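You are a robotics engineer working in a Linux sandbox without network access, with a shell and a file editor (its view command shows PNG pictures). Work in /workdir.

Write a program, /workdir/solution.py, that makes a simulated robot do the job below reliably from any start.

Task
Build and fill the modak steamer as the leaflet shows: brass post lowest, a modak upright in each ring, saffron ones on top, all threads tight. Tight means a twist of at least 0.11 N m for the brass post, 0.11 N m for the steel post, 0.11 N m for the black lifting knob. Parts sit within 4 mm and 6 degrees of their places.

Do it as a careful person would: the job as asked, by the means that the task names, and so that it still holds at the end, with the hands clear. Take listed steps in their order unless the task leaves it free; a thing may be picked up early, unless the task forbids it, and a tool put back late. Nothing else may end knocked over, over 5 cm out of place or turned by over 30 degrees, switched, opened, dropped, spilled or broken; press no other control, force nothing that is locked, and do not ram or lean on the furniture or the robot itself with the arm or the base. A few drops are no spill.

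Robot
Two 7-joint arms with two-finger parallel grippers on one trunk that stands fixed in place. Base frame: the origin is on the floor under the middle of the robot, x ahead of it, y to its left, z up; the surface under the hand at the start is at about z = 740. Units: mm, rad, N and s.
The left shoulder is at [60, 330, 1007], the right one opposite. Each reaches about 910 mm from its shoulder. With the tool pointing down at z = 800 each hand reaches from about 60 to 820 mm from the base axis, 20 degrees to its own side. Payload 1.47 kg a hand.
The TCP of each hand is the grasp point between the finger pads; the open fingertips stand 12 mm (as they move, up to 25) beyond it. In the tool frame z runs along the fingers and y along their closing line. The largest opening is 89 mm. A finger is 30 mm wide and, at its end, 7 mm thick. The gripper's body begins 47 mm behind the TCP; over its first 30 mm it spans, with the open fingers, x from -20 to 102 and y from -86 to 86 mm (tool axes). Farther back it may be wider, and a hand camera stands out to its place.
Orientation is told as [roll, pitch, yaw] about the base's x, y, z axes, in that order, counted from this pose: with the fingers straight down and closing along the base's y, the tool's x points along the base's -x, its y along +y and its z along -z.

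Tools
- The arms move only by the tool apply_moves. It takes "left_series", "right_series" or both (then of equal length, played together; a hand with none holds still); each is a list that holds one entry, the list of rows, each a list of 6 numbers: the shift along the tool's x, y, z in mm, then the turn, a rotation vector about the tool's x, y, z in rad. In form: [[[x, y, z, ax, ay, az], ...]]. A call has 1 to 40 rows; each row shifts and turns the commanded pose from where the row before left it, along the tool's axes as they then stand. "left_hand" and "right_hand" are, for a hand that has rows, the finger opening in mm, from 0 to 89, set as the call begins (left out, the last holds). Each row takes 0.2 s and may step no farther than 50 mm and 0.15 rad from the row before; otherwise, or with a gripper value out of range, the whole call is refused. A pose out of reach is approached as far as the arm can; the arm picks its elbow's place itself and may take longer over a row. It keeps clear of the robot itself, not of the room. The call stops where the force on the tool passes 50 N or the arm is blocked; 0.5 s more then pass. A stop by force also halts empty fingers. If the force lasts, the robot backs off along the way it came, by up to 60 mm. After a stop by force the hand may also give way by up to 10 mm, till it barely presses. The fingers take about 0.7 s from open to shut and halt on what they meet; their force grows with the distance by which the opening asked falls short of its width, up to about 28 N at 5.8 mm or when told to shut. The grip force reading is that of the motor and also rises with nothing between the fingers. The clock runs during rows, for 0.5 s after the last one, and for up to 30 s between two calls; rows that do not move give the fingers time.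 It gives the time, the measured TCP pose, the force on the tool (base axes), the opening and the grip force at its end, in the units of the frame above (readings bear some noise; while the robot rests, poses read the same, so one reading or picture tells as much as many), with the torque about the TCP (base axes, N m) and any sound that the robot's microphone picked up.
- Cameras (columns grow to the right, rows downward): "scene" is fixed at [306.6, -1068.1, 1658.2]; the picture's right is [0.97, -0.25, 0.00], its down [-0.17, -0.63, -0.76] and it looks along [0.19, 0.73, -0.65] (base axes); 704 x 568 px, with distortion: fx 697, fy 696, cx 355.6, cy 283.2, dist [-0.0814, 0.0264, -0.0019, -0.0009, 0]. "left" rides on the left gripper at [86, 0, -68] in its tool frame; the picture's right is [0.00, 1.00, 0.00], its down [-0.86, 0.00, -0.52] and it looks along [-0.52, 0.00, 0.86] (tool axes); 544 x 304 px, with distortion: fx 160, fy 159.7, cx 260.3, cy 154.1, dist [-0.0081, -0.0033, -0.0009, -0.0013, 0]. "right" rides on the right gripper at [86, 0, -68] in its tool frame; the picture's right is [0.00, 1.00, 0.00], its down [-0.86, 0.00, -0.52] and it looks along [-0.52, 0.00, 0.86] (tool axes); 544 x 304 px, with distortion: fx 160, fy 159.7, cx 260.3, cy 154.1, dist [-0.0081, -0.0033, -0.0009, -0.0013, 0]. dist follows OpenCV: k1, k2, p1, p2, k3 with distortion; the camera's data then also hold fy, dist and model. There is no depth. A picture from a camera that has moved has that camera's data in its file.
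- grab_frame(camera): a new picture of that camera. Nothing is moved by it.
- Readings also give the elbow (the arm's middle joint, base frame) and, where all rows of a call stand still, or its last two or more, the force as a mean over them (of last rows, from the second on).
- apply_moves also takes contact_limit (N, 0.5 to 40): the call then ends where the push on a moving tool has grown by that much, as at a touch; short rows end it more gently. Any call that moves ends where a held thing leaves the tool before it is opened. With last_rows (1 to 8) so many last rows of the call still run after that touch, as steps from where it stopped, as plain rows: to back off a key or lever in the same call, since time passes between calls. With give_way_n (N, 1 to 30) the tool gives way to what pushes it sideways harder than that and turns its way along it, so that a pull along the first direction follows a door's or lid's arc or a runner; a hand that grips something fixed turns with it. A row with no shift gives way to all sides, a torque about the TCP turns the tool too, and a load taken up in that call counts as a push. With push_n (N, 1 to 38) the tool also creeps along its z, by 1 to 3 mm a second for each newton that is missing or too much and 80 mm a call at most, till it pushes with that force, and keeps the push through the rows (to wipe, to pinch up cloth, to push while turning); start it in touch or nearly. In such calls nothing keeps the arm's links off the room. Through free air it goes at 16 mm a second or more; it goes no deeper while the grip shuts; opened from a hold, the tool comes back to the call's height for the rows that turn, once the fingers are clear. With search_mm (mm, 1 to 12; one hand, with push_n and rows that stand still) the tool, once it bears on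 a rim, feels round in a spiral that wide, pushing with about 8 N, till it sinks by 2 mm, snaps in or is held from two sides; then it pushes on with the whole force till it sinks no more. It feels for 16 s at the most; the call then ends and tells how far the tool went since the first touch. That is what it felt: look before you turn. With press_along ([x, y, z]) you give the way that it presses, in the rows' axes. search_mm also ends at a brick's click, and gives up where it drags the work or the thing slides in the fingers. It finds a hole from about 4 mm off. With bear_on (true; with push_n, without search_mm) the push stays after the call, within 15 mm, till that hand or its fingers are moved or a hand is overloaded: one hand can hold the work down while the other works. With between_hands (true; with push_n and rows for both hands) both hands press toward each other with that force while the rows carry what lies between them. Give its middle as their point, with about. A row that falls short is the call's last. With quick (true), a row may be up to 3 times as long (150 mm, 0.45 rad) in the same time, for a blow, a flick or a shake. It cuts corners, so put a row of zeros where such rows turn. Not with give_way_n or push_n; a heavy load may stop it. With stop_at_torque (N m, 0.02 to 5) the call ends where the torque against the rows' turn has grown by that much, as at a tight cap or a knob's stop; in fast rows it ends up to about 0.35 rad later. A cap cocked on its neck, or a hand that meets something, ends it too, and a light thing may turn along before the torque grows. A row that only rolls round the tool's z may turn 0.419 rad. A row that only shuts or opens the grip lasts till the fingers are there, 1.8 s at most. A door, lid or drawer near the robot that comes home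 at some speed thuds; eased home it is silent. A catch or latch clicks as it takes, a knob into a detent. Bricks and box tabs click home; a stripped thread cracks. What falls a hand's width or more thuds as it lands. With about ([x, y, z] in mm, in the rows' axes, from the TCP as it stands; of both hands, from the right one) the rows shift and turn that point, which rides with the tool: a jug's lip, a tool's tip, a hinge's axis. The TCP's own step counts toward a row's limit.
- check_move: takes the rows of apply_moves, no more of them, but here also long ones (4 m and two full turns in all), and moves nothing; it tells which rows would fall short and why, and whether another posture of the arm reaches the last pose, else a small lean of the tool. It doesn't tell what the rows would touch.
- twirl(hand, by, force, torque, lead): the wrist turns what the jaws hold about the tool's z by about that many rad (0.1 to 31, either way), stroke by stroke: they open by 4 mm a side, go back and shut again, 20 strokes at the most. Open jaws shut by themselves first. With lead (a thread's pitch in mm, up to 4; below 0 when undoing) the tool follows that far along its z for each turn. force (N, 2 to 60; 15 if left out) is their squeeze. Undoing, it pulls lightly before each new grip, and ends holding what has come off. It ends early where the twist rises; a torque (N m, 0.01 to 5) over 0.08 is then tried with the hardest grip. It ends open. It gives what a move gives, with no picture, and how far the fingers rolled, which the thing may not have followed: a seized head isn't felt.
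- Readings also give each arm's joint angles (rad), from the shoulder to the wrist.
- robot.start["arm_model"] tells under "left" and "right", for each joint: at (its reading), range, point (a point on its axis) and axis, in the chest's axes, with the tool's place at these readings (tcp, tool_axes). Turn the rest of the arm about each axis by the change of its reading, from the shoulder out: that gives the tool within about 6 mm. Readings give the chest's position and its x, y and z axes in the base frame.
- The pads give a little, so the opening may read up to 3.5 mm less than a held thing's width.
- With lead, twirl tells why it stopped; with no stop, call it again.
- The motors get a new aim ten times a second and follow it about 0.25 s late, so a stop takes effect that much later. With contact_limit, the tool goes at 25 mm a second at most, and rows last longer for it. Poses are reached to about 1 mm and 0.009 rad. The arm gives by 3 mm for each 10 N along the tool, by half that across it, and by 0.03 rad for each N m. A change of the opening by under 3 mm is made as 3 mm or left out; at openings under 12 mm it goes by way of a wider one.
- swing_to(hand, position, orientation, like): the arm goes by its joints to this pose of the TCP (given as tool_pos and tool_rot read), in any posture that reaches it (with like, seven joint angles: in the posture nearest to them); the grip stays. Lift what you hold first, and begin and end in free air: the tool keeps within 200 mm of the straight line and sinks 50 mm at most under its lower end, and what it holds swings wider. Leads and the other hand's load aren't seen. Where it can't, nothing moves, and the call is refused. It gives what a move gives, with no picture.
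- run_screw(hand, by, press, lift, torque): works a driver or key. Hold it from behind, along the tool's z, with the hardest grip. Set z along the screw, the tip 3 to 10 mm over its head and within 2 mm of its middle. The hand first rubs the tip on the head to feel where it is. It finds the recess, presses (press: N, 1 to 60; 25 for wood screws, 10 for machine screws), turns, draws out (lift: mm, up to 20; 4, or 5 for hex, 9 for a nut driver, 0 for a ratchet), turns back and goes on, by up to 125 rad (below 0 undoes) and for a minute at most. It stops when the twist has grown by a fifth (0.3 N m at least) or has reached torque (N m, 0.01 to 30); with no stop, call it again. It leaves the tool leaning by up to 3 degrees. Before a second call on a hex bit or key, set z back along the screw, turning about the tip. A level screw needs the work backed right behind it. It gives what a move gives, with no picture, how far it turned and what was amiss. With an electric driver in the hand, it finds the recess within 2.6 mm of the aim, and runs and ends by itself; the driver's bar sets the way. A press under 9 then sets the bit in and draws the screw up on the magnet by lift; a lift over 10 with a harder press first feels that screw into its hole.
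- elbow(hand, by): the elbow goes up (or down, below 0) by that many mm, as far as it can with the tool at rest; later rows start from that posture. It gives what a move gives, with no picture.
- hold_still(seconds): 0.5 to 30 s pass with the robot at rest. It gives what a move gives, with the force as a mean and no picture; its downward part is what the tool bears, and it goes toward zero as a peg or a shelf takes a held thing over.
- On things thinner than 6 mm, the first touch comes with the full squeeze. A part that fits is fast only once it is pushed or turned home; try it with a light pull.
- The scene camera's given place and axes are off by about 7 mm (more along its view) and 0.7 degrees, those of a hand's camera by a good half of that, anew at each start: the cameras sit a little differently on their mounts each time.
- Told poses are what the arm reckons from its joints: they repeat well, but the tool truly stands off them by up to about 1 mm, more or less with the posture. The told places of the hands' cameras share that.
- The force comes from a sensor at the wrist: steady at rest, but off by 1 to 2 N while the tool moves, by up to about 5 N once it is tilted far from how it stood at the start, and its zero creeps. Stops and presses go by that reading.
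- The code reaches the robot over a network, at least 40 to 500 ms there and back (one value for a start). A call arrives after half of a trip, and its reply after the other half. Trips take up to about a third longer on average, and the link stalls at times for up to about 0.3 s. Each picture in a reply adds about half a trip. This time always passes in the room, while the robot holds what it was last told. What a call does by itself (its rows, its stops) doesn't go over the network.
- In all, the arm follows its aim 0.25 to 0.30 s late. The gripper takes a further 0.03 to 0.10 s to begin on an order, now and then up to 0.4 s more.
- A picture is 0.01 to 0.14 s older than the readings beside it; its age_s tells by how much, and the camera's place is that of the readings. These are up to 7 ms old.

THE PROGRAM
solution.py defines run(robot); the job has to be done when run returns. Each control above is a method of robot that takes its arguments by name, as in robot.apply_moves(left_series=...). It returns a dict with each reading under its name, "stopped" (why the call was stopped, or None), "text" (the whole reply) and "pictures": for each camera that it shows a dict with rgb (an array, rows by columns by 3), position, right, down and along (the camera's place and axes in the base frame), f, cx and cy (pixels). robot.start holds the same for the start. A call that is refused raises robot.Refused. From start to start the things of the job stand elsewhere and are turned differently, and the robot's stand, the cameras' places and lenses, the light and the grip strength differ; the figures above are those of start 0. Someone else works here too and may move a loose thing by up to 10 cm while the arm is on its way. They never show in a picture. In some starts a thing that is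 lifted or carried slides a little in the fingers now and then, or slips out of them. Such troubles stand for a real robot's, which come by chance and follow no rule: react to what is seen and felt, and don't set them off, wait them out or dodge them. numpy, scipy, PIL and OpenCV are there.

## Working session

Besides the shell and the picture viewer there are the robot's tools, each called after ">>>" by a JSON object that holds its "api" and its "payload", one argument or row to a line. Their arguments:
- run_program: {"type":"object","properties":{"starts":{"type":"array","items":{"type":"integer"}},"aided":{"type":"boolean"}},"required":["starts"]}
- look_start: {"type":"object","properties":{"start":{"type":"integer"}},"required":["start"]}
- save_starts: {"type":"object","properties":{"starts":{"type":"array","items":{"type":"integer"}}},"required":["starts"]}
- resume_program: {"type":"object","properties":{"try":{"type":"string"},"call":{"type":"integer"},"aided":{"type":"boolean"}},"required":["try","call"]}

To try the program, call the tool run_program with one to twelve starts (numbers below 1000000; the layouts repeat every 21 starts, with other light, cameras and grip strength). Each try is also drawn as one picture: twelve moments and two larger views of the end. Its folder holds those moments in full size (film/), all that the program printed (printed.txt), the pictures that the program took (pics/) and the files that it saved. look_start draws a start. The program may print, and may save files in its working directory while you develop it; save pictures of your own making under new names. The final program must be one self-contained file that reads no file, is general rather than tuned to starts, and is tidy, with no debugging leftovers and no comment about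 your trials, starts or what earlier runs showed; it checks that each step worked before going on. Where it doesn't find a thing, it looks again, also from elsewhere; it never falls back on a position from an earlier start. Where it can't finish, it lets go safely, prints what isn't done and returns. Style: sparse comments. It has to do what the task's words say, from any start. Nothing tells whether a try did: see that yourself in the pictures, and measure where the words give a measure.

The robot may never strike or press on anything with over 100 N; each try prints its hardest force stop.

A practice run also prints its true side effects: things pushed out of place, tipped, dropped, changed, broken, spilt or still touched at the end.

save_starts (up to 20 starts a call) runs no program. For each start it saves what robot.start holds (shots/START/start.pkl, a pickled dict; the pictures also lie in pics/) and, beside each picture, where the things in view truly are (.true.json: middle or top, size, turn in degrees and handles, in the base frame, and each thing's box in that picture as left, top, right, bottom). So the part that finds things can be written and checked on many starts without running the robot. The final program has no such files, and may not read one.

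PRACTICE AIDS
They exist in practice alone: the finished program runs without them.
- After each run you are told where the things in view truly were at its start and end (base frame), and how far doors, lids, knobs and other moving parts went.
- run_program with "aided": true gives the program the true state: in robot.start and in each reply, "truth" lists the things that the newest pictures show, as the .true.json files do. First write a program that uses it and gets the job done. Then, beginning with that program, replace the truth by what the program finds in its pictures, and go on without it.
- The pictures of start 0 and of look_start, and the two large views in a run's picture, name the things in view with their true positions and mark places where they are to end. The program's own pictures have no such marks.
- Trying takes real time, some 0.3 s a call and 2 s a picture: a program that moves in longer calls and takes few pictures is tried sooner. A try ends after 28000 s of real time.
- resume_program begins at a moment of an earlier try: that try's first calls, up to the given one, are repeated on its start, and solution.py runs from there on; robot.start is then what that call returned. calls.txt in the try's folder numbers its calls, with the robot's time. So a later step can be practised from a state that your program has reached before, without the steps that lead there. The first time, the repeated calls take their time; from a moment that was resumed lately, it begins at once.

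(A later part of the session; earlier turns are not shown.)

```bash
cd /workdir; cat src/e_job.py
```

```text
# ---------------------------------------------------------------- the job

PECKS = sorted((1.4 * (i * toward(0) + j * toward(60)) for i in range(-2, 3) for j in range(-2, 3) if abs(i + j) < 3),
               key=np.linalg.norm)
AHEAD = 8  # tightening a rod drags an upper plate round by about this much


@dataclass
class Plan:
    arm: Arm
    hold: Hold
    relay: Thing = None


class Job(Workshop):
    def pick_poses(self, arm, hold, ground, bare):
        thing = hold.thing
        frames = ([thing.frame] if thing.lying else spins(thing.frame, 90) if thing.solid is PLATE
                  else spins(replace(thing, heading=arm.outward(thing.at)).frame))
        return [(T, hover) for T, hover in arm.approaches(hold, frames, ground, bare, False)
                if all(np.abs(placed(T, finger_points(hold.opening)) - fingers).max() > 3 for fingers in self.bumps)]

    def place_poses(self, arm, hold, frames, ground):
        return arm.approaches(hold, frames, ground, ground, True)

    def ways(self, thing, most=50):
        return itertools.product(holds(thing, most), sorted(self.able, key=lambda arm: arm is not self.working))

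    def picks(self, thing, ground, bare, most=50):
        """The holds and arms with which a thing can be picked up, the best first."""
        return ((hold, arm) for hold, arm in self.ways(thing, most) if self.pick_poses(arm, hold, ground, bare))

    def plan(self, thing, frames):
        """How to get a thing into one of the frames: straight there, or else first to another place on the table."""
        ground, bare = self.ground(), self.ground(thing)
        upright, most = Thing(thing.kind, thing.at), 30 if thing.solid is MODAK else 16
        for hold, arm in () if thing.lying else self.picks(thing, ground, bare, most):
            if self.place_poses(arm, hold, frames, bare):
                return Plan(arm, hold)
        placer = next((arm for hold, arm in self.ways(upright, most) if self.place_poses(arm, hold, frames, bare)), None)
        if placer is None:
            raise Trouble(f"cannot reach the place for the {thing.kind}")
        picks = [(hold, arm) for hold, arm in self.picks(thing, ground, bare) if not hold.rough]
        need = upright.radius + (45 if thing.kind in RODS else 24)
        for company in ([placer], []) if thing.lying else ([placer],):
            spots = {arm: self.free_spots(thing, [arm] + company, need) for arm in self.able}
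            for hold, arm in picks:
                for relay in (Thing(thing.kind, spot) for spot in spots[arm]):
                    if self.place_poses(arm, hold, relay.frames, bare):
                        return Plan(arm, hold, relay)
        return self.plan_aside(thing)

    def plan_aside(self, thing, clear_of=None):
        """How to move a thing to a place where it is easy to get at, however high the stack grows."""
        ground, bare, later = self.ground(), self.ground(thing), self.ground(thing, storeys=3)

        @cache
        def relays(arm):
            places = [Thing(thing.kind, spot, arm.outward(spot) + swing, thing.lying)
                      for spot in self.free_spots(thing, [arm], thing.radius + 32, clear_of)
                      for swing in ((180, 135, 225, 90, 270) if thing.lying else (0,))]
            return [relay for relay in places if any(self.pick_poses(arm, hold, later, later) for hold in handy(relay))]

        return next((Plan(arm, hold, relay) for hold, arm in self.picks(thing, ground, bare) for relay in relays(arm)
                     if self.place_poses(arm, hold, relay.frames, bare)), None)

    def obstacle(self, thing):
        """A neighbour that can be moved and keeps the hand from a thing."""
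        others = sorted((other for other in self.things if other is not thing and other.kind in SOLIDS
                         and other.kind != "base" and apart(other.at, thing.at) < 260),
                        key=lambda other: apart(other.at, thing.at) - other.radius)
        for n in range(1, len(others) + 1):
            if any(self.picks(thing, self.ground(*others[:n]), self.ground(thing, *others[:n]))):
                movable = next((other for other in others[n - 1::-1] + others[n:] if self.plan_aside(other, thing)), None)
                if movable:
                    return movable
                break
        raise Trouble(f"cannot get at the {thing.kind}")

    def shut_out(self, storeys):
        """The things that would be hard to get at once the stack is that high."""
        later = self.ground(*self.things, storeys=storeys)

        def hard(thing):
            return all(hold.rough for hold, _ in itertools.islice(self.picks(thing, later, later), 1))

        return [thing for thing in self.things if thing.kind in SOLIDS
                and (hard(thing) or thing.lying and hard(replace(thing, heading=thing.heading + 180)))]

    def come_over(self, arm, options, ground):
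        for _ in range(2 if options else 0):
            for T, hover in options[:5]:
                if arm.travel(hover, ground, [T]):
                    return T, hover
            arm.park(ground)
        raise Trouble("found no clear way")

    def pick(self, arm, hold):
        thing, ground, bare = hold.thing, self.ground(), self.ground(hold.thing)
        arm.grip(hold.opening)
        T, hover = self.come_over(arm, self.pick_poses(arm, hold, ground, bare), ground)
        if not still_there(arm.picture(), thing):
            self.doubts += [(thing.kind, thing.at)] * (thing.level > TABLE)
            raise Trouble(f"the {thing.kind} has moved")
        if thing.kind in RODS and not thing.lying:
            self.centre(arm, hold, T, bare)
        self.come_down(arm, hold, T)
        if not arm.squeeze(hold):
            arm.grip(hold.opening)
            self.doubts.append((thing.kind, thing.at))
            raise Trouble(f"missed the {thing.kind}")
        arm.take(hold)
        self.things.remove(thing)
        arm.move(hover, 15)
        if not arm.holding:
            raise Trouble(f"the {thing.kind} slipped out")

    def come_down(self, arm, hold, T):
        if arm.lower(T, 3, 1.5 if hold.thing.level > TABLE else 5) > 3:
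            self.doubts.append((hold.thing.kind, hold.thing.at))
            self.bumps.append(placed(T, finger_points(hold.opening)))
            raise Trouble("the fingers met something")

    def centre(self, arm, hold, T, bare):
        """Pinches a standing rod crosswise first, so that it ends in the middle of the pads."""
        for angle in (90, -90):
            turns = [swung(T, hold.thing.frame[:3, 3], about(UP, a)) for a in np.linspace(0, angle, 13)]
            over = [shifted(S, (arm.aim[2, 3] - T[2, 3]) * UP) for S in turns]
            if arm.trace(arm.joints, over + turns[::-1]) is not None and all(
                    hand_clear(S, bare, hold.opening) for S in turns):
                arm.play(over)
                self.come_down(arm, hold, turns[-1])
                arm.grip(0)
                arm.grip(hold.opening)
                arm.play(turns[::-1])
                return

    def let_go(self, arm, hover):
        arm.grip(arm.hold.parting)
        arm.take(None)
        arm.move(shifted(arm.aim, (hover[2, 3] - arm.aim[2, 3]) * UP), 15)

    def set_down(self, arm, frames):
        ground = self.ground()
        T, hover = self.come_over(arm, self.place_poses(arm, arm.hold, frames, ground), ground)
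        arm.lower(shifted(T, 12 * UP), 3, 5)
        if arm.lower(shifted(T, -4 * UP), 1.5 if arm.hold.soft else 2.5, 1) > 19:
            raise Trouble(f"the {arm.hold.thing.kind} touched down too early")
        self.let_go(arm, hover)

    def put_on_table(self, arm, relay):
        self.glance(arm, relay.at, (200, 260))
        if any(apart(other.at, relay.at) < other.radius + relay.radius for other in self.things):
            raise Trouble("the spot is no longer free")
        self.set_down(arm, relay.frames)
        self.things.append(relay)

    def take_up(self, thing, arm, planner, make_room=True):
        """Picks up a thing as planned after a close look, first moving any neighbour that is in the way."""
        for _ in range(7):
            self.take_turn(arm)
            thing = self.inspect(arm, thing)
            plan = planner(thing)
            if plan and plan.arm is arm:
                self.pick(arm, plan.hold)
                return plan
            if plan:
                arm = plan.arm
            elif make_room:
                self.move_aside(self.obstacle(thing), thing)
            else:
                break
        raise Trouble(f"cannot get at the {thing.kind}")

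    def move_aside(self, thing, clear_of=None):
        plan = self.take_up(thing, self.nearest_arm(thing.at), lambda seen: self.plan_aside(seen, clear_of), not clear_of)
        self.put_on_table(plan.arm, plan.relay)

    def clear_plate(self):
        """Takes all that is loose on the top plate down to the table, with any modak that is in the way."""
        while self.strays:
            movable = next((stray for stray in self.strays if self.plan_aside(stray)), None)
            if movable:
                self.move_aside(movable)
            elif self.filled and self.strays[0].solid is MODAK:
                nearest = min(self.filled, key=lambda ring: apart(placed(self.top, RINGS[ring]), self.strays[0].at))
                self.give_up_ring(nearest, np.zeros(2))
            else:
                raise Trouble(f"cannot get the {self.strays[0].kind} off the top plate")

    def choose(self, kind, frames):
        """The thing of that kind to take next, and the arm to look at it with."""
        self.search(kind)
        things = sorted(self.of_kind(kind), key=lambda thing: (
            thing.level == TABLE, self.doubted(thing),
            3 * min(apart(thing.at, frames[0][:3, 3]), 200) + apart(thing.at, self.nearest_arm(thing.at).shoulder)))
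        for thing in things if SOLIDS[kind] is MODAK else ():
            plan = self.plan(thing, frames)
            if plan:
                return thing, plan.arm
        return things[0], self.nearest_arm(things[0].at)

    def fetch(self, kind, frames):
        """Picks up a thing of that kind in a way that suits the frames; gives the arm that holds it."""
        thing, arm = self.choose(kind, frames)
        for _ in range(5):
            plan = self.take_up(thing, arm, lambda seen: self.plan(seen, frames))
            if plan.relay is None:
                return plan.arm
            self.put_on_table(plan.arm, plan.relay)
            thing = plan.relay
            arm = (self.plan(thing, frames) or plan).arm
        raise Trouble(f"could not get a good hold of the {kind}")

    def seat(self, arm, T, offsets, sink):
        """Lowers the load till it has sunk over the stud, trying the offsets in turn; T is its final pose."""
        on_stud = (14 if (T @ np.linalg.inv(arm.hold.grip))[2, 3] < BOSS + 20 else 12) - FLOOR * (arm.hold.thing.kind in RODS)
        for offset in offsets:
            aim = shifted(T, offset)
            arm.lower(shifted(aim, (on_stud + 5) * UP), 3, 5)
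            height = arm.lower(shifted(aim, -3 * UP), 2.5, 1) - 3
            if height < on_stud - sink:
                return
            if height > 27:
                break
            # A rod that has slid down in the fingers meets the stud earlier.
            on_stud = max(on_stud, height)
            arm.move(shifted(aim, max(height + 10, on_stud + 5) * UP))
        raise Trouble(f"the {arm.hold.thing.kind} did not go over the stud")

    def plate_in_hand(self, arm):
        """Measures how the plate hangs in the fingers; gives its pose."""
        picture = arm.picture()
        T, tips = picture.tool @ np.linalg.inv(arm.hold.grip), placed(picture.tool, [0, 0, 19])
        guesses = [shifted(swung(T, tips, about(picture.tool[:3, 0], a) @ about(picture.tool[:3, 1], b)), -drop * UP)
                   for a in range(-20, 21, 4) for b in (-10, -5, 0, 5, 10) for drop in (0, 5)]
        found = find_plate(picture, guesses, [yaw + quarter for yaw in range(-9, 10, 3) for quarter in (0, 90)], 14)
        if not found or len(found[1]) < 20:
            raise Trouble("cannot make out the plate in the hand")
        arm.hold.grip = np.linalg.inv(found[0]) @ picture.tool
        arm.take(arm.hold)
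        return found[0]

    def find_base(self):
        for _ in range(2):
            for dish in self.of_kind("base") + self.of_kind("plate"):
                arm = self.nearest_arm(dish.at)
                self.take_turn(arm)
                with suppress(Trouble):
                    self.inspect(arm, dish)
                if len(self.of_kind("base")) == 1:
                    return self.of_kind("base")[0]
            self.resurvey()
        raise Trouble("found no base")

    def seated(self, plate):
        """Whether a plate lies level over the stud, and an upper one with its rings over those below."""
        F = plate.frame
        if self.top is None:
            return F[2, 2] > 0.997 and abs(F[2, 3] - BOSS) < 4
        return (F[2, 2] > 0.997 and np.linalg.norm(F[:3, 3] - self.top[:3, 3] - STOREY * UP) < 6
                and abs(wrapped(plate.heading - heading_of(self.top[:3, 0]) - AHEAD, 90)) < 8)

    def bring_plate(self):
        def frames():
            return spins(pose(at_height(base.at, BOSS)) if base else self.top @ pose(STOREY * UP, about(UP, AHEAD)), 90)

        base = self.find_base() if self.top is None else None
        arm = self.fetch("plate", frames())
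        self.plate_in_hand(arm)
        if base:
            base = self.inspect(arm, base)
        else:
            self.find_stack(arm)
        ground = self.ground()
        T, hover = self.come_over(arm, self.place_poses(arm, arm.hold, frames(), ground), ground)
        goal = T @ np.linalg.inv(arm.hold.grip)
        self.plate_in_hand(arm)
        arm.move(shifted(goal @ arm.hold.grip, hover[:3, 3] - T[:3, 3]))
        self.seat(arm, goal @ arm.hold.grip, PECKS, 7)
        if self.plate_in_hand(arm)[2, 3] > goal[2, 3] + 6:
            raise Trouble("the plate rests on the stud")
        self.let_go(arm, hover)
        self.look_for_plate(goal[:2, 3], arm)

    def add_plate(self):
        storey = self.built.count("plate") + 1
        if not self.strays:
            if storey > 1:
                self.look_ahead(storey)
            self.bring_plate()
        plate = next((stray for stray in self.strays if stray.kind == "plate" and self.seated(stray)), None)
        if plate is None:
            self.clear_plate()
            self.find_fallen(self.built[-1] if self.built else "plate")
            raise Trouble("the plate did not come to sit over the stud")
        self.things = [thing for thing in self.things if thing is not plate and thing.kind != "base"]
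        self.top = Thing("plate", plate.at, plate.heading, level=BOSS + (storey - 1) * STOREY).frame
        self.rod, self.filled = None, []
        self.built.append("plate")

    def add_rod(self, kind):
        def frames():
            return spins(shifted(self.top, FLOOR * UP))

        self.clear_plate()
        if kind == RODS[0]:
            self.ready(self.arms[1])
            self.look_ahead(1)
        arm = self.fetch(kind, frames())
        self.find_stack(arm, beside=110)
        hold, ground = arm.hold, self.ground()
        T, hover = self.come_over(arm, self.place_poses(arm, hold, frames(), ground), ground)
        self.seat(arm, T, [PECKS[0], 7 * toward(heading_of(T[:3, 1]))] + PECKS, 3.3)
        arm.take(None)
        try:
            fast = Screwing(arm, hold, shifted(T, 4 * UP), ground).run()
        finally:
            arm.grip(hold.opening)
            arm.rise(hover[2, 3] - T[2, 3] + 10)
        if not fast:
            self.find_fallen(kind)
            raise Trouble(f"the {kind} has come off the stud")
        self.rod = kind
        self.built.append(kind)

    def add_modak(self, kind):
        def frames():
            return spins(self.top @ pose(RINGS[ring] + FLOOR * UP))

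        if [(stray.kind, stray.lying) for stray in self.strays] != [(kind, False)]:
            self.clear_plate()
        ring = min(set(range(4)) - set(self.filled), key=lambda ring: (
            [apart(stray.at, placed(self.top, RINGS[ring])) for stray in self.strays], -placed(self.top, RINGS[ring])[0]))
        if self.strays and not self.plan(self.strays[0], frames()):
            self.clear_plate()
        arm = self.fetch(kind, frames())
        again = arm.hold.thing.level > TABLE
        self.find_stack(arm, beside=110)
        self.set_down(arm, frames())
        self.filled.append(ring)
        self.built.append(kind)
        if not self.check_rings(arm, 3.4 if again else 2.8):
            if self.lacking(kind):
                self.find_fallen(kind)
            raise Trouble("a modak does not stand in the middle of its ring")

    def put_back(self, arm):
        thing = arm.hold.thing
        for spot in [thing.at] * (thing.level == TABLE) + self.free_spots(thing, [arm], thing.radius + 25):
            with suppress(Trouble):
                return self.put_on_table(arm, Thing(thing.kind, spot, thing.heading, thing.lying))
            arm.rise(30)
            if not arm.holding:
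                return None
        with suppress(Trouble):
            arm.lower(pose(at_height(arm.aim[:3, 3], TABLE), arm.aim[:3, :3]), 2.5, 3)
        return None

    def recover(self):
        """Puts back whatever is in the hand and gets clear."""
        arm = self.working
        arm.rise(50)
        if arm.holding:
            self.put_back(arm)
        if arm.hold:
            kind, at = arm.hold.thing.kind, (arm.tool @ np.linalg.inv(arm.hold.grip))[:2, 3]
            arm.grip(arm.hold.opening)
            arm.take(None)
            arm.rise(60)
            self.find_fallen(kind, at)
        elif any(self.doubted(stray) for stray in self.strays):
            self.find_fallen(self.strays[0].kind)

    def attempt(self, name, step):
        try:
            step()
            return True
        except Stuck:
            raise
        except Trouble as trouble:
            print(f"{name}: {trouble}")
            with suppress(Trouble):
                self.recover()
            return False

    def look_ahead(self, storeys):
        tried = []
        for _ in range(10):
            thing = next((thing for thing in self.shut_out(storeys) if sum(apart(at, thing.at) < 15 for at in tried) < 2), None)
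            if thing is None:
                return
            tried.append(thing.at)
            self.attempt(f"moving the {thing.kind} clear of the stack", partial(self.move_aside, thing))

    def add(self, kind):
        self.ready(self.arms[0])
        if kind == "plate":
            self.add_plate()
        elif kind in RODS:
            self.add_rod(kind)
        else:
            self.add_modak(kind)

    def work(self):
        """Adds the next part of the leaflet's order till all are there, or one has failed too often."""
        failures = Counter()
        while (step := len(self.built)) < len(ORDER) and failures[step] < 10:
            failures[step] += not self.attempt(ORDER[step], partial(self.add, ORDER[step]))

    def finish(self):
        arm = self.working
        with suppress(Trouble):
            if arm.holding:
                self.put_back(arm)
            arm.grip(max(arm.opening, 20))
            arm.take(None)
            arm.park(self.ground())


def run(robot):
    job = Job(robot)
    try:
        job.work()
    except Exception as error:
        print(f"gave up: {error!r}")
    job.finish()
    left = ORDER[len(job.built):]
    print("not done: " + ", ".join(left) if left else "the steamer is built and filled")
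```

```bash
cd /workdir; cat src/d_scene.py src/d_screw.py
```

```text
# ---------------------------------------------------------------- the table and what is known of it

class Workshop:
    def __init__(self, robot):
        self.arms = [Arm(robot, "left"), Arm(robot, "right")]
        self.things, self.scenery, self.table = [], np.ones(GRID.shape[:2], bool), np.zeros(GRID.shape[:2], bool)
        self.top = None
        self.rod, self.filled, self.built = None, [], []
        self.working = self.arms[0]
        self.doubts, self.bumps = [], []

    def stack_parts(self):
        if self.top is None:
            return []
        height = self.top[2, 3] - TABLE
        parts = surface([[(84, -height), (84, 24 - height), (79, 15)], [(2.5, 0), (2.5, 14)]], self.top)
        standing = [(MODAK, RINGS[ring]) for ring in self.filled] + ([(SOLIDS[self.rod], 0)] if self.rod else [])
        return parts + [points for solid, at in standing for points in surface(solid, self.top @ pose(at + FLOOR * UP))]

    def ground(self, *without, storeys=0):
        """What stands on the table; with storeys, the stack is as high as it will be then, and a little wider."""
        far = self.scenery & (GRID[..., 0] > 780)
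        heights = np.where(far, np.minimum(10 + 1.6 * CELL * far.cumsum(axis=0), 280), 45 * self.scenery)
        heights = heights.astype(np.float32)
        parts = self.stack_parts()
        if parts:
            raise_to(heights, parts[0])
            heights[np.linalg.norm(GRID - self.top[:2, 3], axis=2) < 76.5] = self.top[2, 3] - TABLE + FLOOR + 1
        if parts and storeys:
            top = pose(at_height(self.top[:3, 3], BOSS + (storeys - 1) * STOREY))
            parts += surface([[(96, 15)], [(78, 45)], [(27, 74)]], top)
        for points in parts[1:] + [p for thing in self.things if thing not in without for p in thing.parts]:
            raise_to(heights, points)
        return Ground(heights)

    def note(self, pictures):
        """Brings the list of things up to date wherever the pictures show the table."""
        chart = Chart(pictures, self.stack_parts() + [points for stray in self.strays for points in stray.parts])
        found, rest = things_in(chart)
        for old, new in itertools.product(self.things, found):
            if {old.kind, new.kind} == {"base", "plate"} and apart(old.at, new.at) < 12:
                new.kind = old.kind
        room = cv2.distanceTransform((chart.seen & ~rest).astype(np.uint8), cv2.DIST_L2, 5) * CELL
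        self.things = found + [old for old in self.things if old.level > TABLE
                               or room[tuple(cell_of(old.at))] < 0.6 * old.radius
                               and all(apart(old.at, new.at) > 0.5 * max(old.radius, new.radius) for new in found)]
        if self.top is not None:
            self.things = [thing for thing in self.things if thing.level > TABLE or apart(thing.at, self.top[:3, 3]) > 86]
        self.scenery &= rest | ~chart.seen
        return chart, rest

    def survey(self, arm, pictures=None):
        if pictures is None:
            rows = (600, 340, 80) if arm.shoulder[1] > 0 else (-460, -190)
            spots = [(x, y, TABLE) for k, y in enumerate(rows) for x in (400, 630, 850)[::1 - 2 * (k % 2)]]
            ground = self.ground()
            pictures = [p for p in (arm.look(np.array(spot), [320], ground, (0, -30, 30)) for spot in spots) if p]
        chart, rest = self.note(pictures)
        self.scenery[chart.seen] = rest[chart.seen]
        patches, _ = ndimage.label(self.scenery)
        self.scenery &= np.bincount(patches.ravel())[patches] * CELL ** 2 > 1000
        self.table |= ~self.scenery
        return pictures

    def take_turn(self, arm):
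        """Sends the other arm out of the way, and gives this one a fresh posture if it needs one."""
        for other in self.arms:
            if other is not arm and not other.parked:
                other.park(self.ground())
        self.working = arm
        if not arm.parked and (not arm.calibrated or abs(arm.joints[2]) > 0.75):
            arm.park(self.ground())

    def calibrate(self, arm, plate):
        """Finds how the hand's camera really sits, from a plate's holes seen from all round."""
        sightings, turns, ground = [], [], self.ground()
        for spin, distance in ((-120, 200), (-80, 150), (-40, 220), (0, 150), (40, 220), (80, 150), (120, 200)):
            picture = arm.look(plate[:3, 3], [distance], ground, [spin])
            guesses = [shifted(plate, dz * UP) for dz in range(-18, 19, 3)]
            found = picture and find_plate(picture, guesses, range(0, 180, 2), 36)
            if found and len(found[1]) >= 18:
                if sightings and found[0][:3, 0] @ seen[:3, 0] < 0:
                    found = found[0], found[1] * [-1, -1, 1], found[2]
                else:
                    seen = pose(at_height(found[0][:3, 3], plate[2, 3]), about(UP, heading_of(found[0][:3, 0])))
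                sightings.append((picture, *found[1:]))
                turns.append(spin)
        if len(turns) >= 3 and np.ptp(turns) >= 80:
            mount, miss = solve_mount(sightings, seen)
            if miss < 0.6:
                arm.mount, arm.calibrated = mount, True
        return arm.calibrated

    def ready(self, arm):
        """Looks over an arm's side of the table and checks its camera, unless that has been done."""
        if arm.calibrated:
            return
        self.take_turn(arm)
        pictures = self.survey(arm)
        plates = [thing.frame for thing in self.things if thing.kind == "plate"]
        plates += [] if self.top is None else [self.top]
        for plate in sorted(plates, key=lambda T: abs(apart(T[:3, 3], arm.shoulder) - 520))[:2]:
            if self.calibrate(arm, plate):
                self.survey(arm, pictures)
                return
        raise Trouble(f"found no plate to check the {arm.side} camera on")

    @property
    def able(self):
        return [arm for arm in self.arms if arm.calibrated]

    def resurvey(self):
        for arm in self.able:
            self.take_turn(arm)
            self.survey(arm)

    def nearest_arm(self, p):
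        return min(self.able, key=lambda arm: apart(arm.shoulder, p))

    def measure(self, picture, thing):
        """The thing as a close picture shows it, or None if it does not look like one."""
        patches, count = ndimage.label(self.scenery & (np.linalg.norm(GRID - thing.at, axis=2) < 75))
        hidden = [np.insert(GRID[patches == n + 1], 2, TABLE + 12, axis=1) for n in range(count)]
        hidden += self.stack_parts() + [points for other in self.things for points in other.parts]

        def fitted(guesses, penalty=lambda _: 0.0):
            best, misfit = min((fit_outline(picture, guess, hidden) for guess in guesses),
                               key=lambda c: c[1] + penalty(c[0]))
            return best if misfit < 0.3 else None

        def lying(headings):
            return [Thing(thing.kind, thing.at, heading, True) for heading in headings]

        if thing.kind in ("plate", "base"):
            found = find_plate(picture, [pose(at_height(thing.at, TABLE))], range(0, 180, 2), 14, LEVEL)
            if found and len(found[1]) >= 16:
                return Thing("plate", found[0][:2, 3], heading_of(found[0][:3, 0]))
            if thing.kind == "plate" and (self.top is not None or self.of_kind("base")):
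                return None
            return fitted([Thing("base", thing.at)])
        if thing.kind in RODS:
            return fitted([Thing(thing.kind, thing.at)] + lying((thing.heading, thing.heading + 180)))
        upright = fitted([Thing(thing.kind, thing.at)])
        if upright and find_pleats(picture, upright.frame[:3, 3], 3) is not None:
            return upright
        return fitted(lying(range(0, 360, 45)), partial(unevenness, picture))

    def of_kind(self, kind):
        return [thing for thing in self.things if thing.kind == kind]

    def doubted(self, thing):
        return sum(kind == thing.kind and apart(at, thing.at) < 30 for kind, at in self.doubts)

    def search(self, kind):
        """Looks over the table again, and then closely at whatever may have been mistaken, till a thing of that kind shows."""
        def missing():
            return all(self.doubted(thing) for thing in self.of_kind(kind))

        if missing():
            self.find_fallen(kind)
        for thing in [thing for thing in self.things if thing.kind in (*RODS, "other")]:
            if missing():
                arm = self.nearest_arm(thing.at)
                self.take_turn(arm)
                self.glance(arm, thing.at, (190, 240, 300))
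        if not self.of_kind(kind):
            raise Trouble(f"found no {kind}")

    def glance(self, arm, at, distances, turns=ALL_ROUND):
        picture = arm.look(at_height(at, TABLE + 12), distances, self.ground(), turns)
        if picture:
            self.note([picture])
        return picture

    def inspect(self, arm, thing):
        """Looks at a thing from close by, following it if it has been moved."""
        if thing.level > TABLE:
            return thing

        def nearest(within):
            return min((other for other in self.of_kind(thing.kind) if apart(other.at, thing.at) < within),
                       key=lambda other: apart(other.at, thing.at), default=None)

        near = (190, 240, 300) if thing.radius > 50 or thing.kind in RODS and not thing.lying else (150, 190, 240, 300)
        for turns in (ALL_ROUND, ALL_ROUND, (-110, -70, 70, 110), (-25, 25)):
            picture = self.glance(arm, thing.at, near, turns)
            found = picture and nearest(25)
            if found:
                self.things.remove(found)
                exact = self.measure(picture, found)
                self.things.append(exact or found)
                if exact and exact.kind == thing.kind:
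                    return exact
                if exact:
                    break
            self.glance(arm, thing.at, (310, 270), turns)
            if not nearest(140):
                break
            thing = nearest(140)
        self.doubts.append((thing.kind, thing.at))
        raise Trouble(f"lost sight of the {thing.kind}")

    def find_stack(self, arm, beside=0):
        """Measures where the top plate is now; gives the picture."""
        for distances, aside in (((160, 190, 230, 280), beside), ((260, 220), 0), ((190, 230), 0)):
            picture = arm.look(self.top[:3, 3], distances, self.ground(), beside=aside)
            if picture is None:
                continue
            near = find_plate(picture, [self.top], np.arange(-12, 12.1, 1.5), 10, LEVEL)
            found = near or find_plate(picture, [self.top], range(-90, 90, 2), 115, LEVEL)
            if found and len(found[1]) >= (10 if near else 14):
                self.top = found[0]
                if near:
                    return picture
        raise Trouble("cannot make out the top plate")

    def ring_offset(self, arm, ring, picture, enough):
        """How far the modak stands from the middle of its ring, or None if none is seen upright there."""
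        foot = placed(self.top, RINGS[ring] + FLOOR * UP)
        offset = find_pleats(picture, foot, 6)
        if offset is not None and np.linalg.norm(offset) < enough:
            return offset
        for turns in ((0, 45, -45), (90, -90, 135, -135)):
            picture = arm.look(foot, (160, 190, 230), self.ground(), turns)
            closer = picture and find_pleats(picture, foot, 15)
            if closer is not None:
                return closer
        return offset

    def check_rings(self, arm, newest=3.4):
        """Tells whether every filled ring holds an upright modak; one that does not counts as empty again."""
        picture, filled = self.find_stack(arm), list(self.filled)
        for ring in filled:
            allowed = newest if ring == filled[-1] else 3.4
            offset = self.ring_offset(arm, ring, picture, allowed)
            if offset is None or np.linalg.norm(offset) > allowed:
                self.give_up_ring(ring, offset)
        return filled == self.filled

    def give_up_ring(self, ring, offset):
        """Counts a ring as empty, and its modak as loose if it is known where it stands."""
        self.filled.remove(ring)
        kind, foot = self.built.pop(), placed(self.top, RINGS[ring] + FLOOR * UP)
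        if offset is not None:
            self.things.append(Thing(kind, foot[:2] + offset, level=foot[2]))

    @property
    def strays(self):
        return sorted((thing for thing in self.things if thing.level > TABLE), key=lambda thing: -thing.level)

    def lacking(self, kind):
        return len(self.of_kind(kind)) + self.built.count(kind) < ORDER.count(kind)

    def look_for_plate(self, at, arm=None):
        """Lists a plate near that place as a stray if it lies askew or on top of something."""
        arm = arm or self.nearest_arm(at)
        self.take_turn(arm)
        level = TABLE if self.top is None or apart(at, self.top[:3, 3]) > 200 else self.top[2, 3]
        picture = arm.look(at_height(at, level + 40), (230, 270, 310), self.ground())
        found = picture and find_plate(picture, askew(at, level + 85), range(0, 180, 3), 80)
        if not found or len(found[1]) < 18:
            return
        F = found[0]
        closer = arm.look(F[:3, 3], (170, 200, 240), self.ground())
        F = (closer and find_plate(closer, [F], (0, -2, 2), 8) or found)[0]
        if self.top is not None and np.linalg.norm(F[:3, 3] - self.top[:3, 3]) < 12:
            return
        if F[2, 3] < TABLE + 3 and any(apart(plate.at, F[:3, 3]) < 12 for plate in self.of_kind("plate")):
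            return
        mistaken = self.of_kind("plate") + self.of_kind("base") * (self.top is not None or len(self.of_kind("base")) > 1)
        self.things = [thing for thing in self.things if thing not in mistaken or apart(thing.at, F[:3, 3]) > 30]
        self.scenery &= np.linalg.norm(GRID - F[:2, 3], axis=2) > 115
        lean = swing_between(UP, F[:3, 2])
        self.things.append(Thing("plate", F[:2, 3], heading_of((turn(-lean) @ F[:3, :3])[:, 0]),
                                 level=max(F[2, 3], TABLE + 0.1), lean=tuple(lean)))

    def hiding_places(self):
        """Where a missing plate may be: in heaps that have come up on the table, on the stack, or listed wrongly."""
        depth = cv2.distanceTransform((self.scenery & self.table).astype(np.uint8), cv2.DIST_L2, 5) * CELL
        places = []
        while len(places) < 4 and depth.max() > 16:
            places.append(GRID[np.unravel_index(depth.argmax(), depth.shape)])
            depth[np.linalg.norm(GRID - places[-1], axis=2) < 100] = 0
        return (places + ([] if self.top is None else [self.top[:2, 3]])
                + [dish.at for dish in self.of_kind("base") + list(filter(self.doubted, self.of_kind("plate")))])

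    def find_fallen(self, kind, lost_at=None):
        """Looks for things of that kind that have fallen: on the table, and then on top of other things."""
        self.things = [thing for thing in self.things if thing.level == TABLE]
        self.resurvey()
        if kind == "plate":
            if lost_at is not None:
                self.look_for_plate(lost_at)
            for at in self.hiding_places():
                if self.lacking(kind) or any(self.doubted(plate) and apart(plate.at, at) < 30 for plate in self.of_kind(kind)):
                    self.look_for_plate(at)
            return
        if self.top is None:
            return
        arm = self.nearest_arm(self.top[:3, 3])
        self.take_turn(arm)
        if self.rod:
            self.check_rings(arm)
        if not self.lacking(kind):
            return
        pictures = [picture for turns in ((-120, -80), (0, -30, 30), (120, 80))
                    if (picture := arm.look(self.top[:3, 3], (170, 200, 240), self.ground(), turns))]
        while pictures and self.lacking(kind):
            others = self.stack_parts()[1:] + [points for thing in self.strays for points in thing.parts]
            stray, score = find_stray(pictures, kind, self.top, others)
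            if score < 0.3:
                return
            for picture in pictures if stray.solid is MODAK else ():
                offset = find_pleats(picture, at_height(stray.at, stray.level), 12)
                if offset is not None:
                    stray = Thing(kind, stray.at + offset, level=stray.level)
                    break
            self.things.append(stray)

    def free_spots(self, thing, arms, need, clear_of=None):
        """Places on the table with room round them, in easy reach of all these arms."""
        room = cv2.distanceTransform((self.ground(thing).heights == 0).astype(np.uint8), cv2.DIST_L2, 5) * CELL
        fine = room > need
        if clear_of:
            fine &= np.linalg.norm(GRID - clear_of.at, axis=2) > 140 + thing.radius + clear_of.radius
        for arm in arms:
            fine &= np.abs(np.linalg.norm(GRID - arm.shoulder[:2], axis=2) - 525) < 125
        score = np.where(fine, np.minimum(room, need + 45) - 0.08 * np.linalg.norm(GRID - thing.at, axis=2), -np.inf)
        spots = []
        while len(spots) < 6 and np.isfinite(score.max()):
            spots.append(GRID[np.unravel_index(score.argmax(), score.shape)])
            score[np.linalg.norm(GRID - spots[-1], axis=2) < 70] = -np.inf
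        return spots


# ---------------------------------------------------------------- threads

TIGHT = 0.11


class Screwing:
    """Turns a rod that sits on its stud down the thread, stroke by stroke, and then tight."""

    def __init__(self, arm, hold, T, ground):
        self.arm, self.hold, self.start = arm, hold, T
        self.foot = (T @ np.linalg.inv(hold.grip))[:3, 3]
        self.first, self.last = self.limit(1, ground), self.limit(-1, ground)
        self.zero = 0.0

    def spun(self, angle):
        return swung(self.start, self.foot, about(UP, angle))

    def limit(self, way, ground):
        q, angle = self.arm.joints, 0
        while abs(angle) < 104 and hand_clear(self.spun(angle + 8 * way), ground, self.hold.opening):
            q = self.arm.trace(q, [self.spun(angle + 8 * way)])
            if q is None:
                break
            angle += 8 * way
        return angle

    @property
    def angle(self):
        return math.degrees(turn_vector(self.arm.aim[:3, :3] @ self.start[:3, :3].T)[2])

    @property
    def twist(self):
        lever = (self.arm.tool[:3, 3] - self.foot) / 1000
        return self.arm.read("torque")[2] + np.cross(lever, self.arm.read("force"))[2] - self.zero

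    def turn_by(self, degrees, **options):
        """Turns clockwise while pressing down, which also keeps the base from turning along."""
        steps = np.linspace(0, degrees, math.ceil(degrees / 8) + 1)[1:]
        return self.arm.play([swung(self.arm.aim, self.foot, about(UP, -a)) for a in steps],
                             push_n=5, press_along=(-self.start[2, :3]).tolist(), **options)

    def go_to(self, angle):
        self.arm.grip(self.hold.width + 11)
        self.arm.aim = self.arm.tool
        self.arm.play([self.spun(a) for a in np.linspace(self.angle, angle, int(abs(angle - self.angle) / 8) + 2)])

    def new_grip(self):
        self.go_to(self.first)
        self.zero += self.twist
        return self.arm.squeeze(self.hold)

    def tighten(self):
        """Turns on in small steps; tells whether the twist comes up to well over what is asked."""
        twists = []
        while len(twists) < 12 and self.angle > self.last:
            self.turn_by(3)
            twists.append(self.twist)
            if len(twists) >= 3 and min(twists[-2:]) > 1.5 * TIGHT:
                return True
            if len(twists) >= 4 and max(twists[-3:]) < 0.6 * TIGHT:
                return False
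        return len(twists) >= 4 and np.mean(sorted(twists)[-4:]) > 1.15 * TIGHT

    def run(self):
        """Gives True once the rod is tight, False if the fingers no longer find it."""
        turned = 0.0
        while turned < 3600:
            before = self.angle
            stiff = before - self.last > 8 and self.turn_by(before - self.last, stop_at_torque=0.09)
            turned += max(before - self.angle, 40)
            if not self.new_grip():
                return False
            if stiff and self.tighten():
                self.go_to(0)
                return True
        raise Stuck(f"the {self.hold.thing.kind} did not get tight")
```

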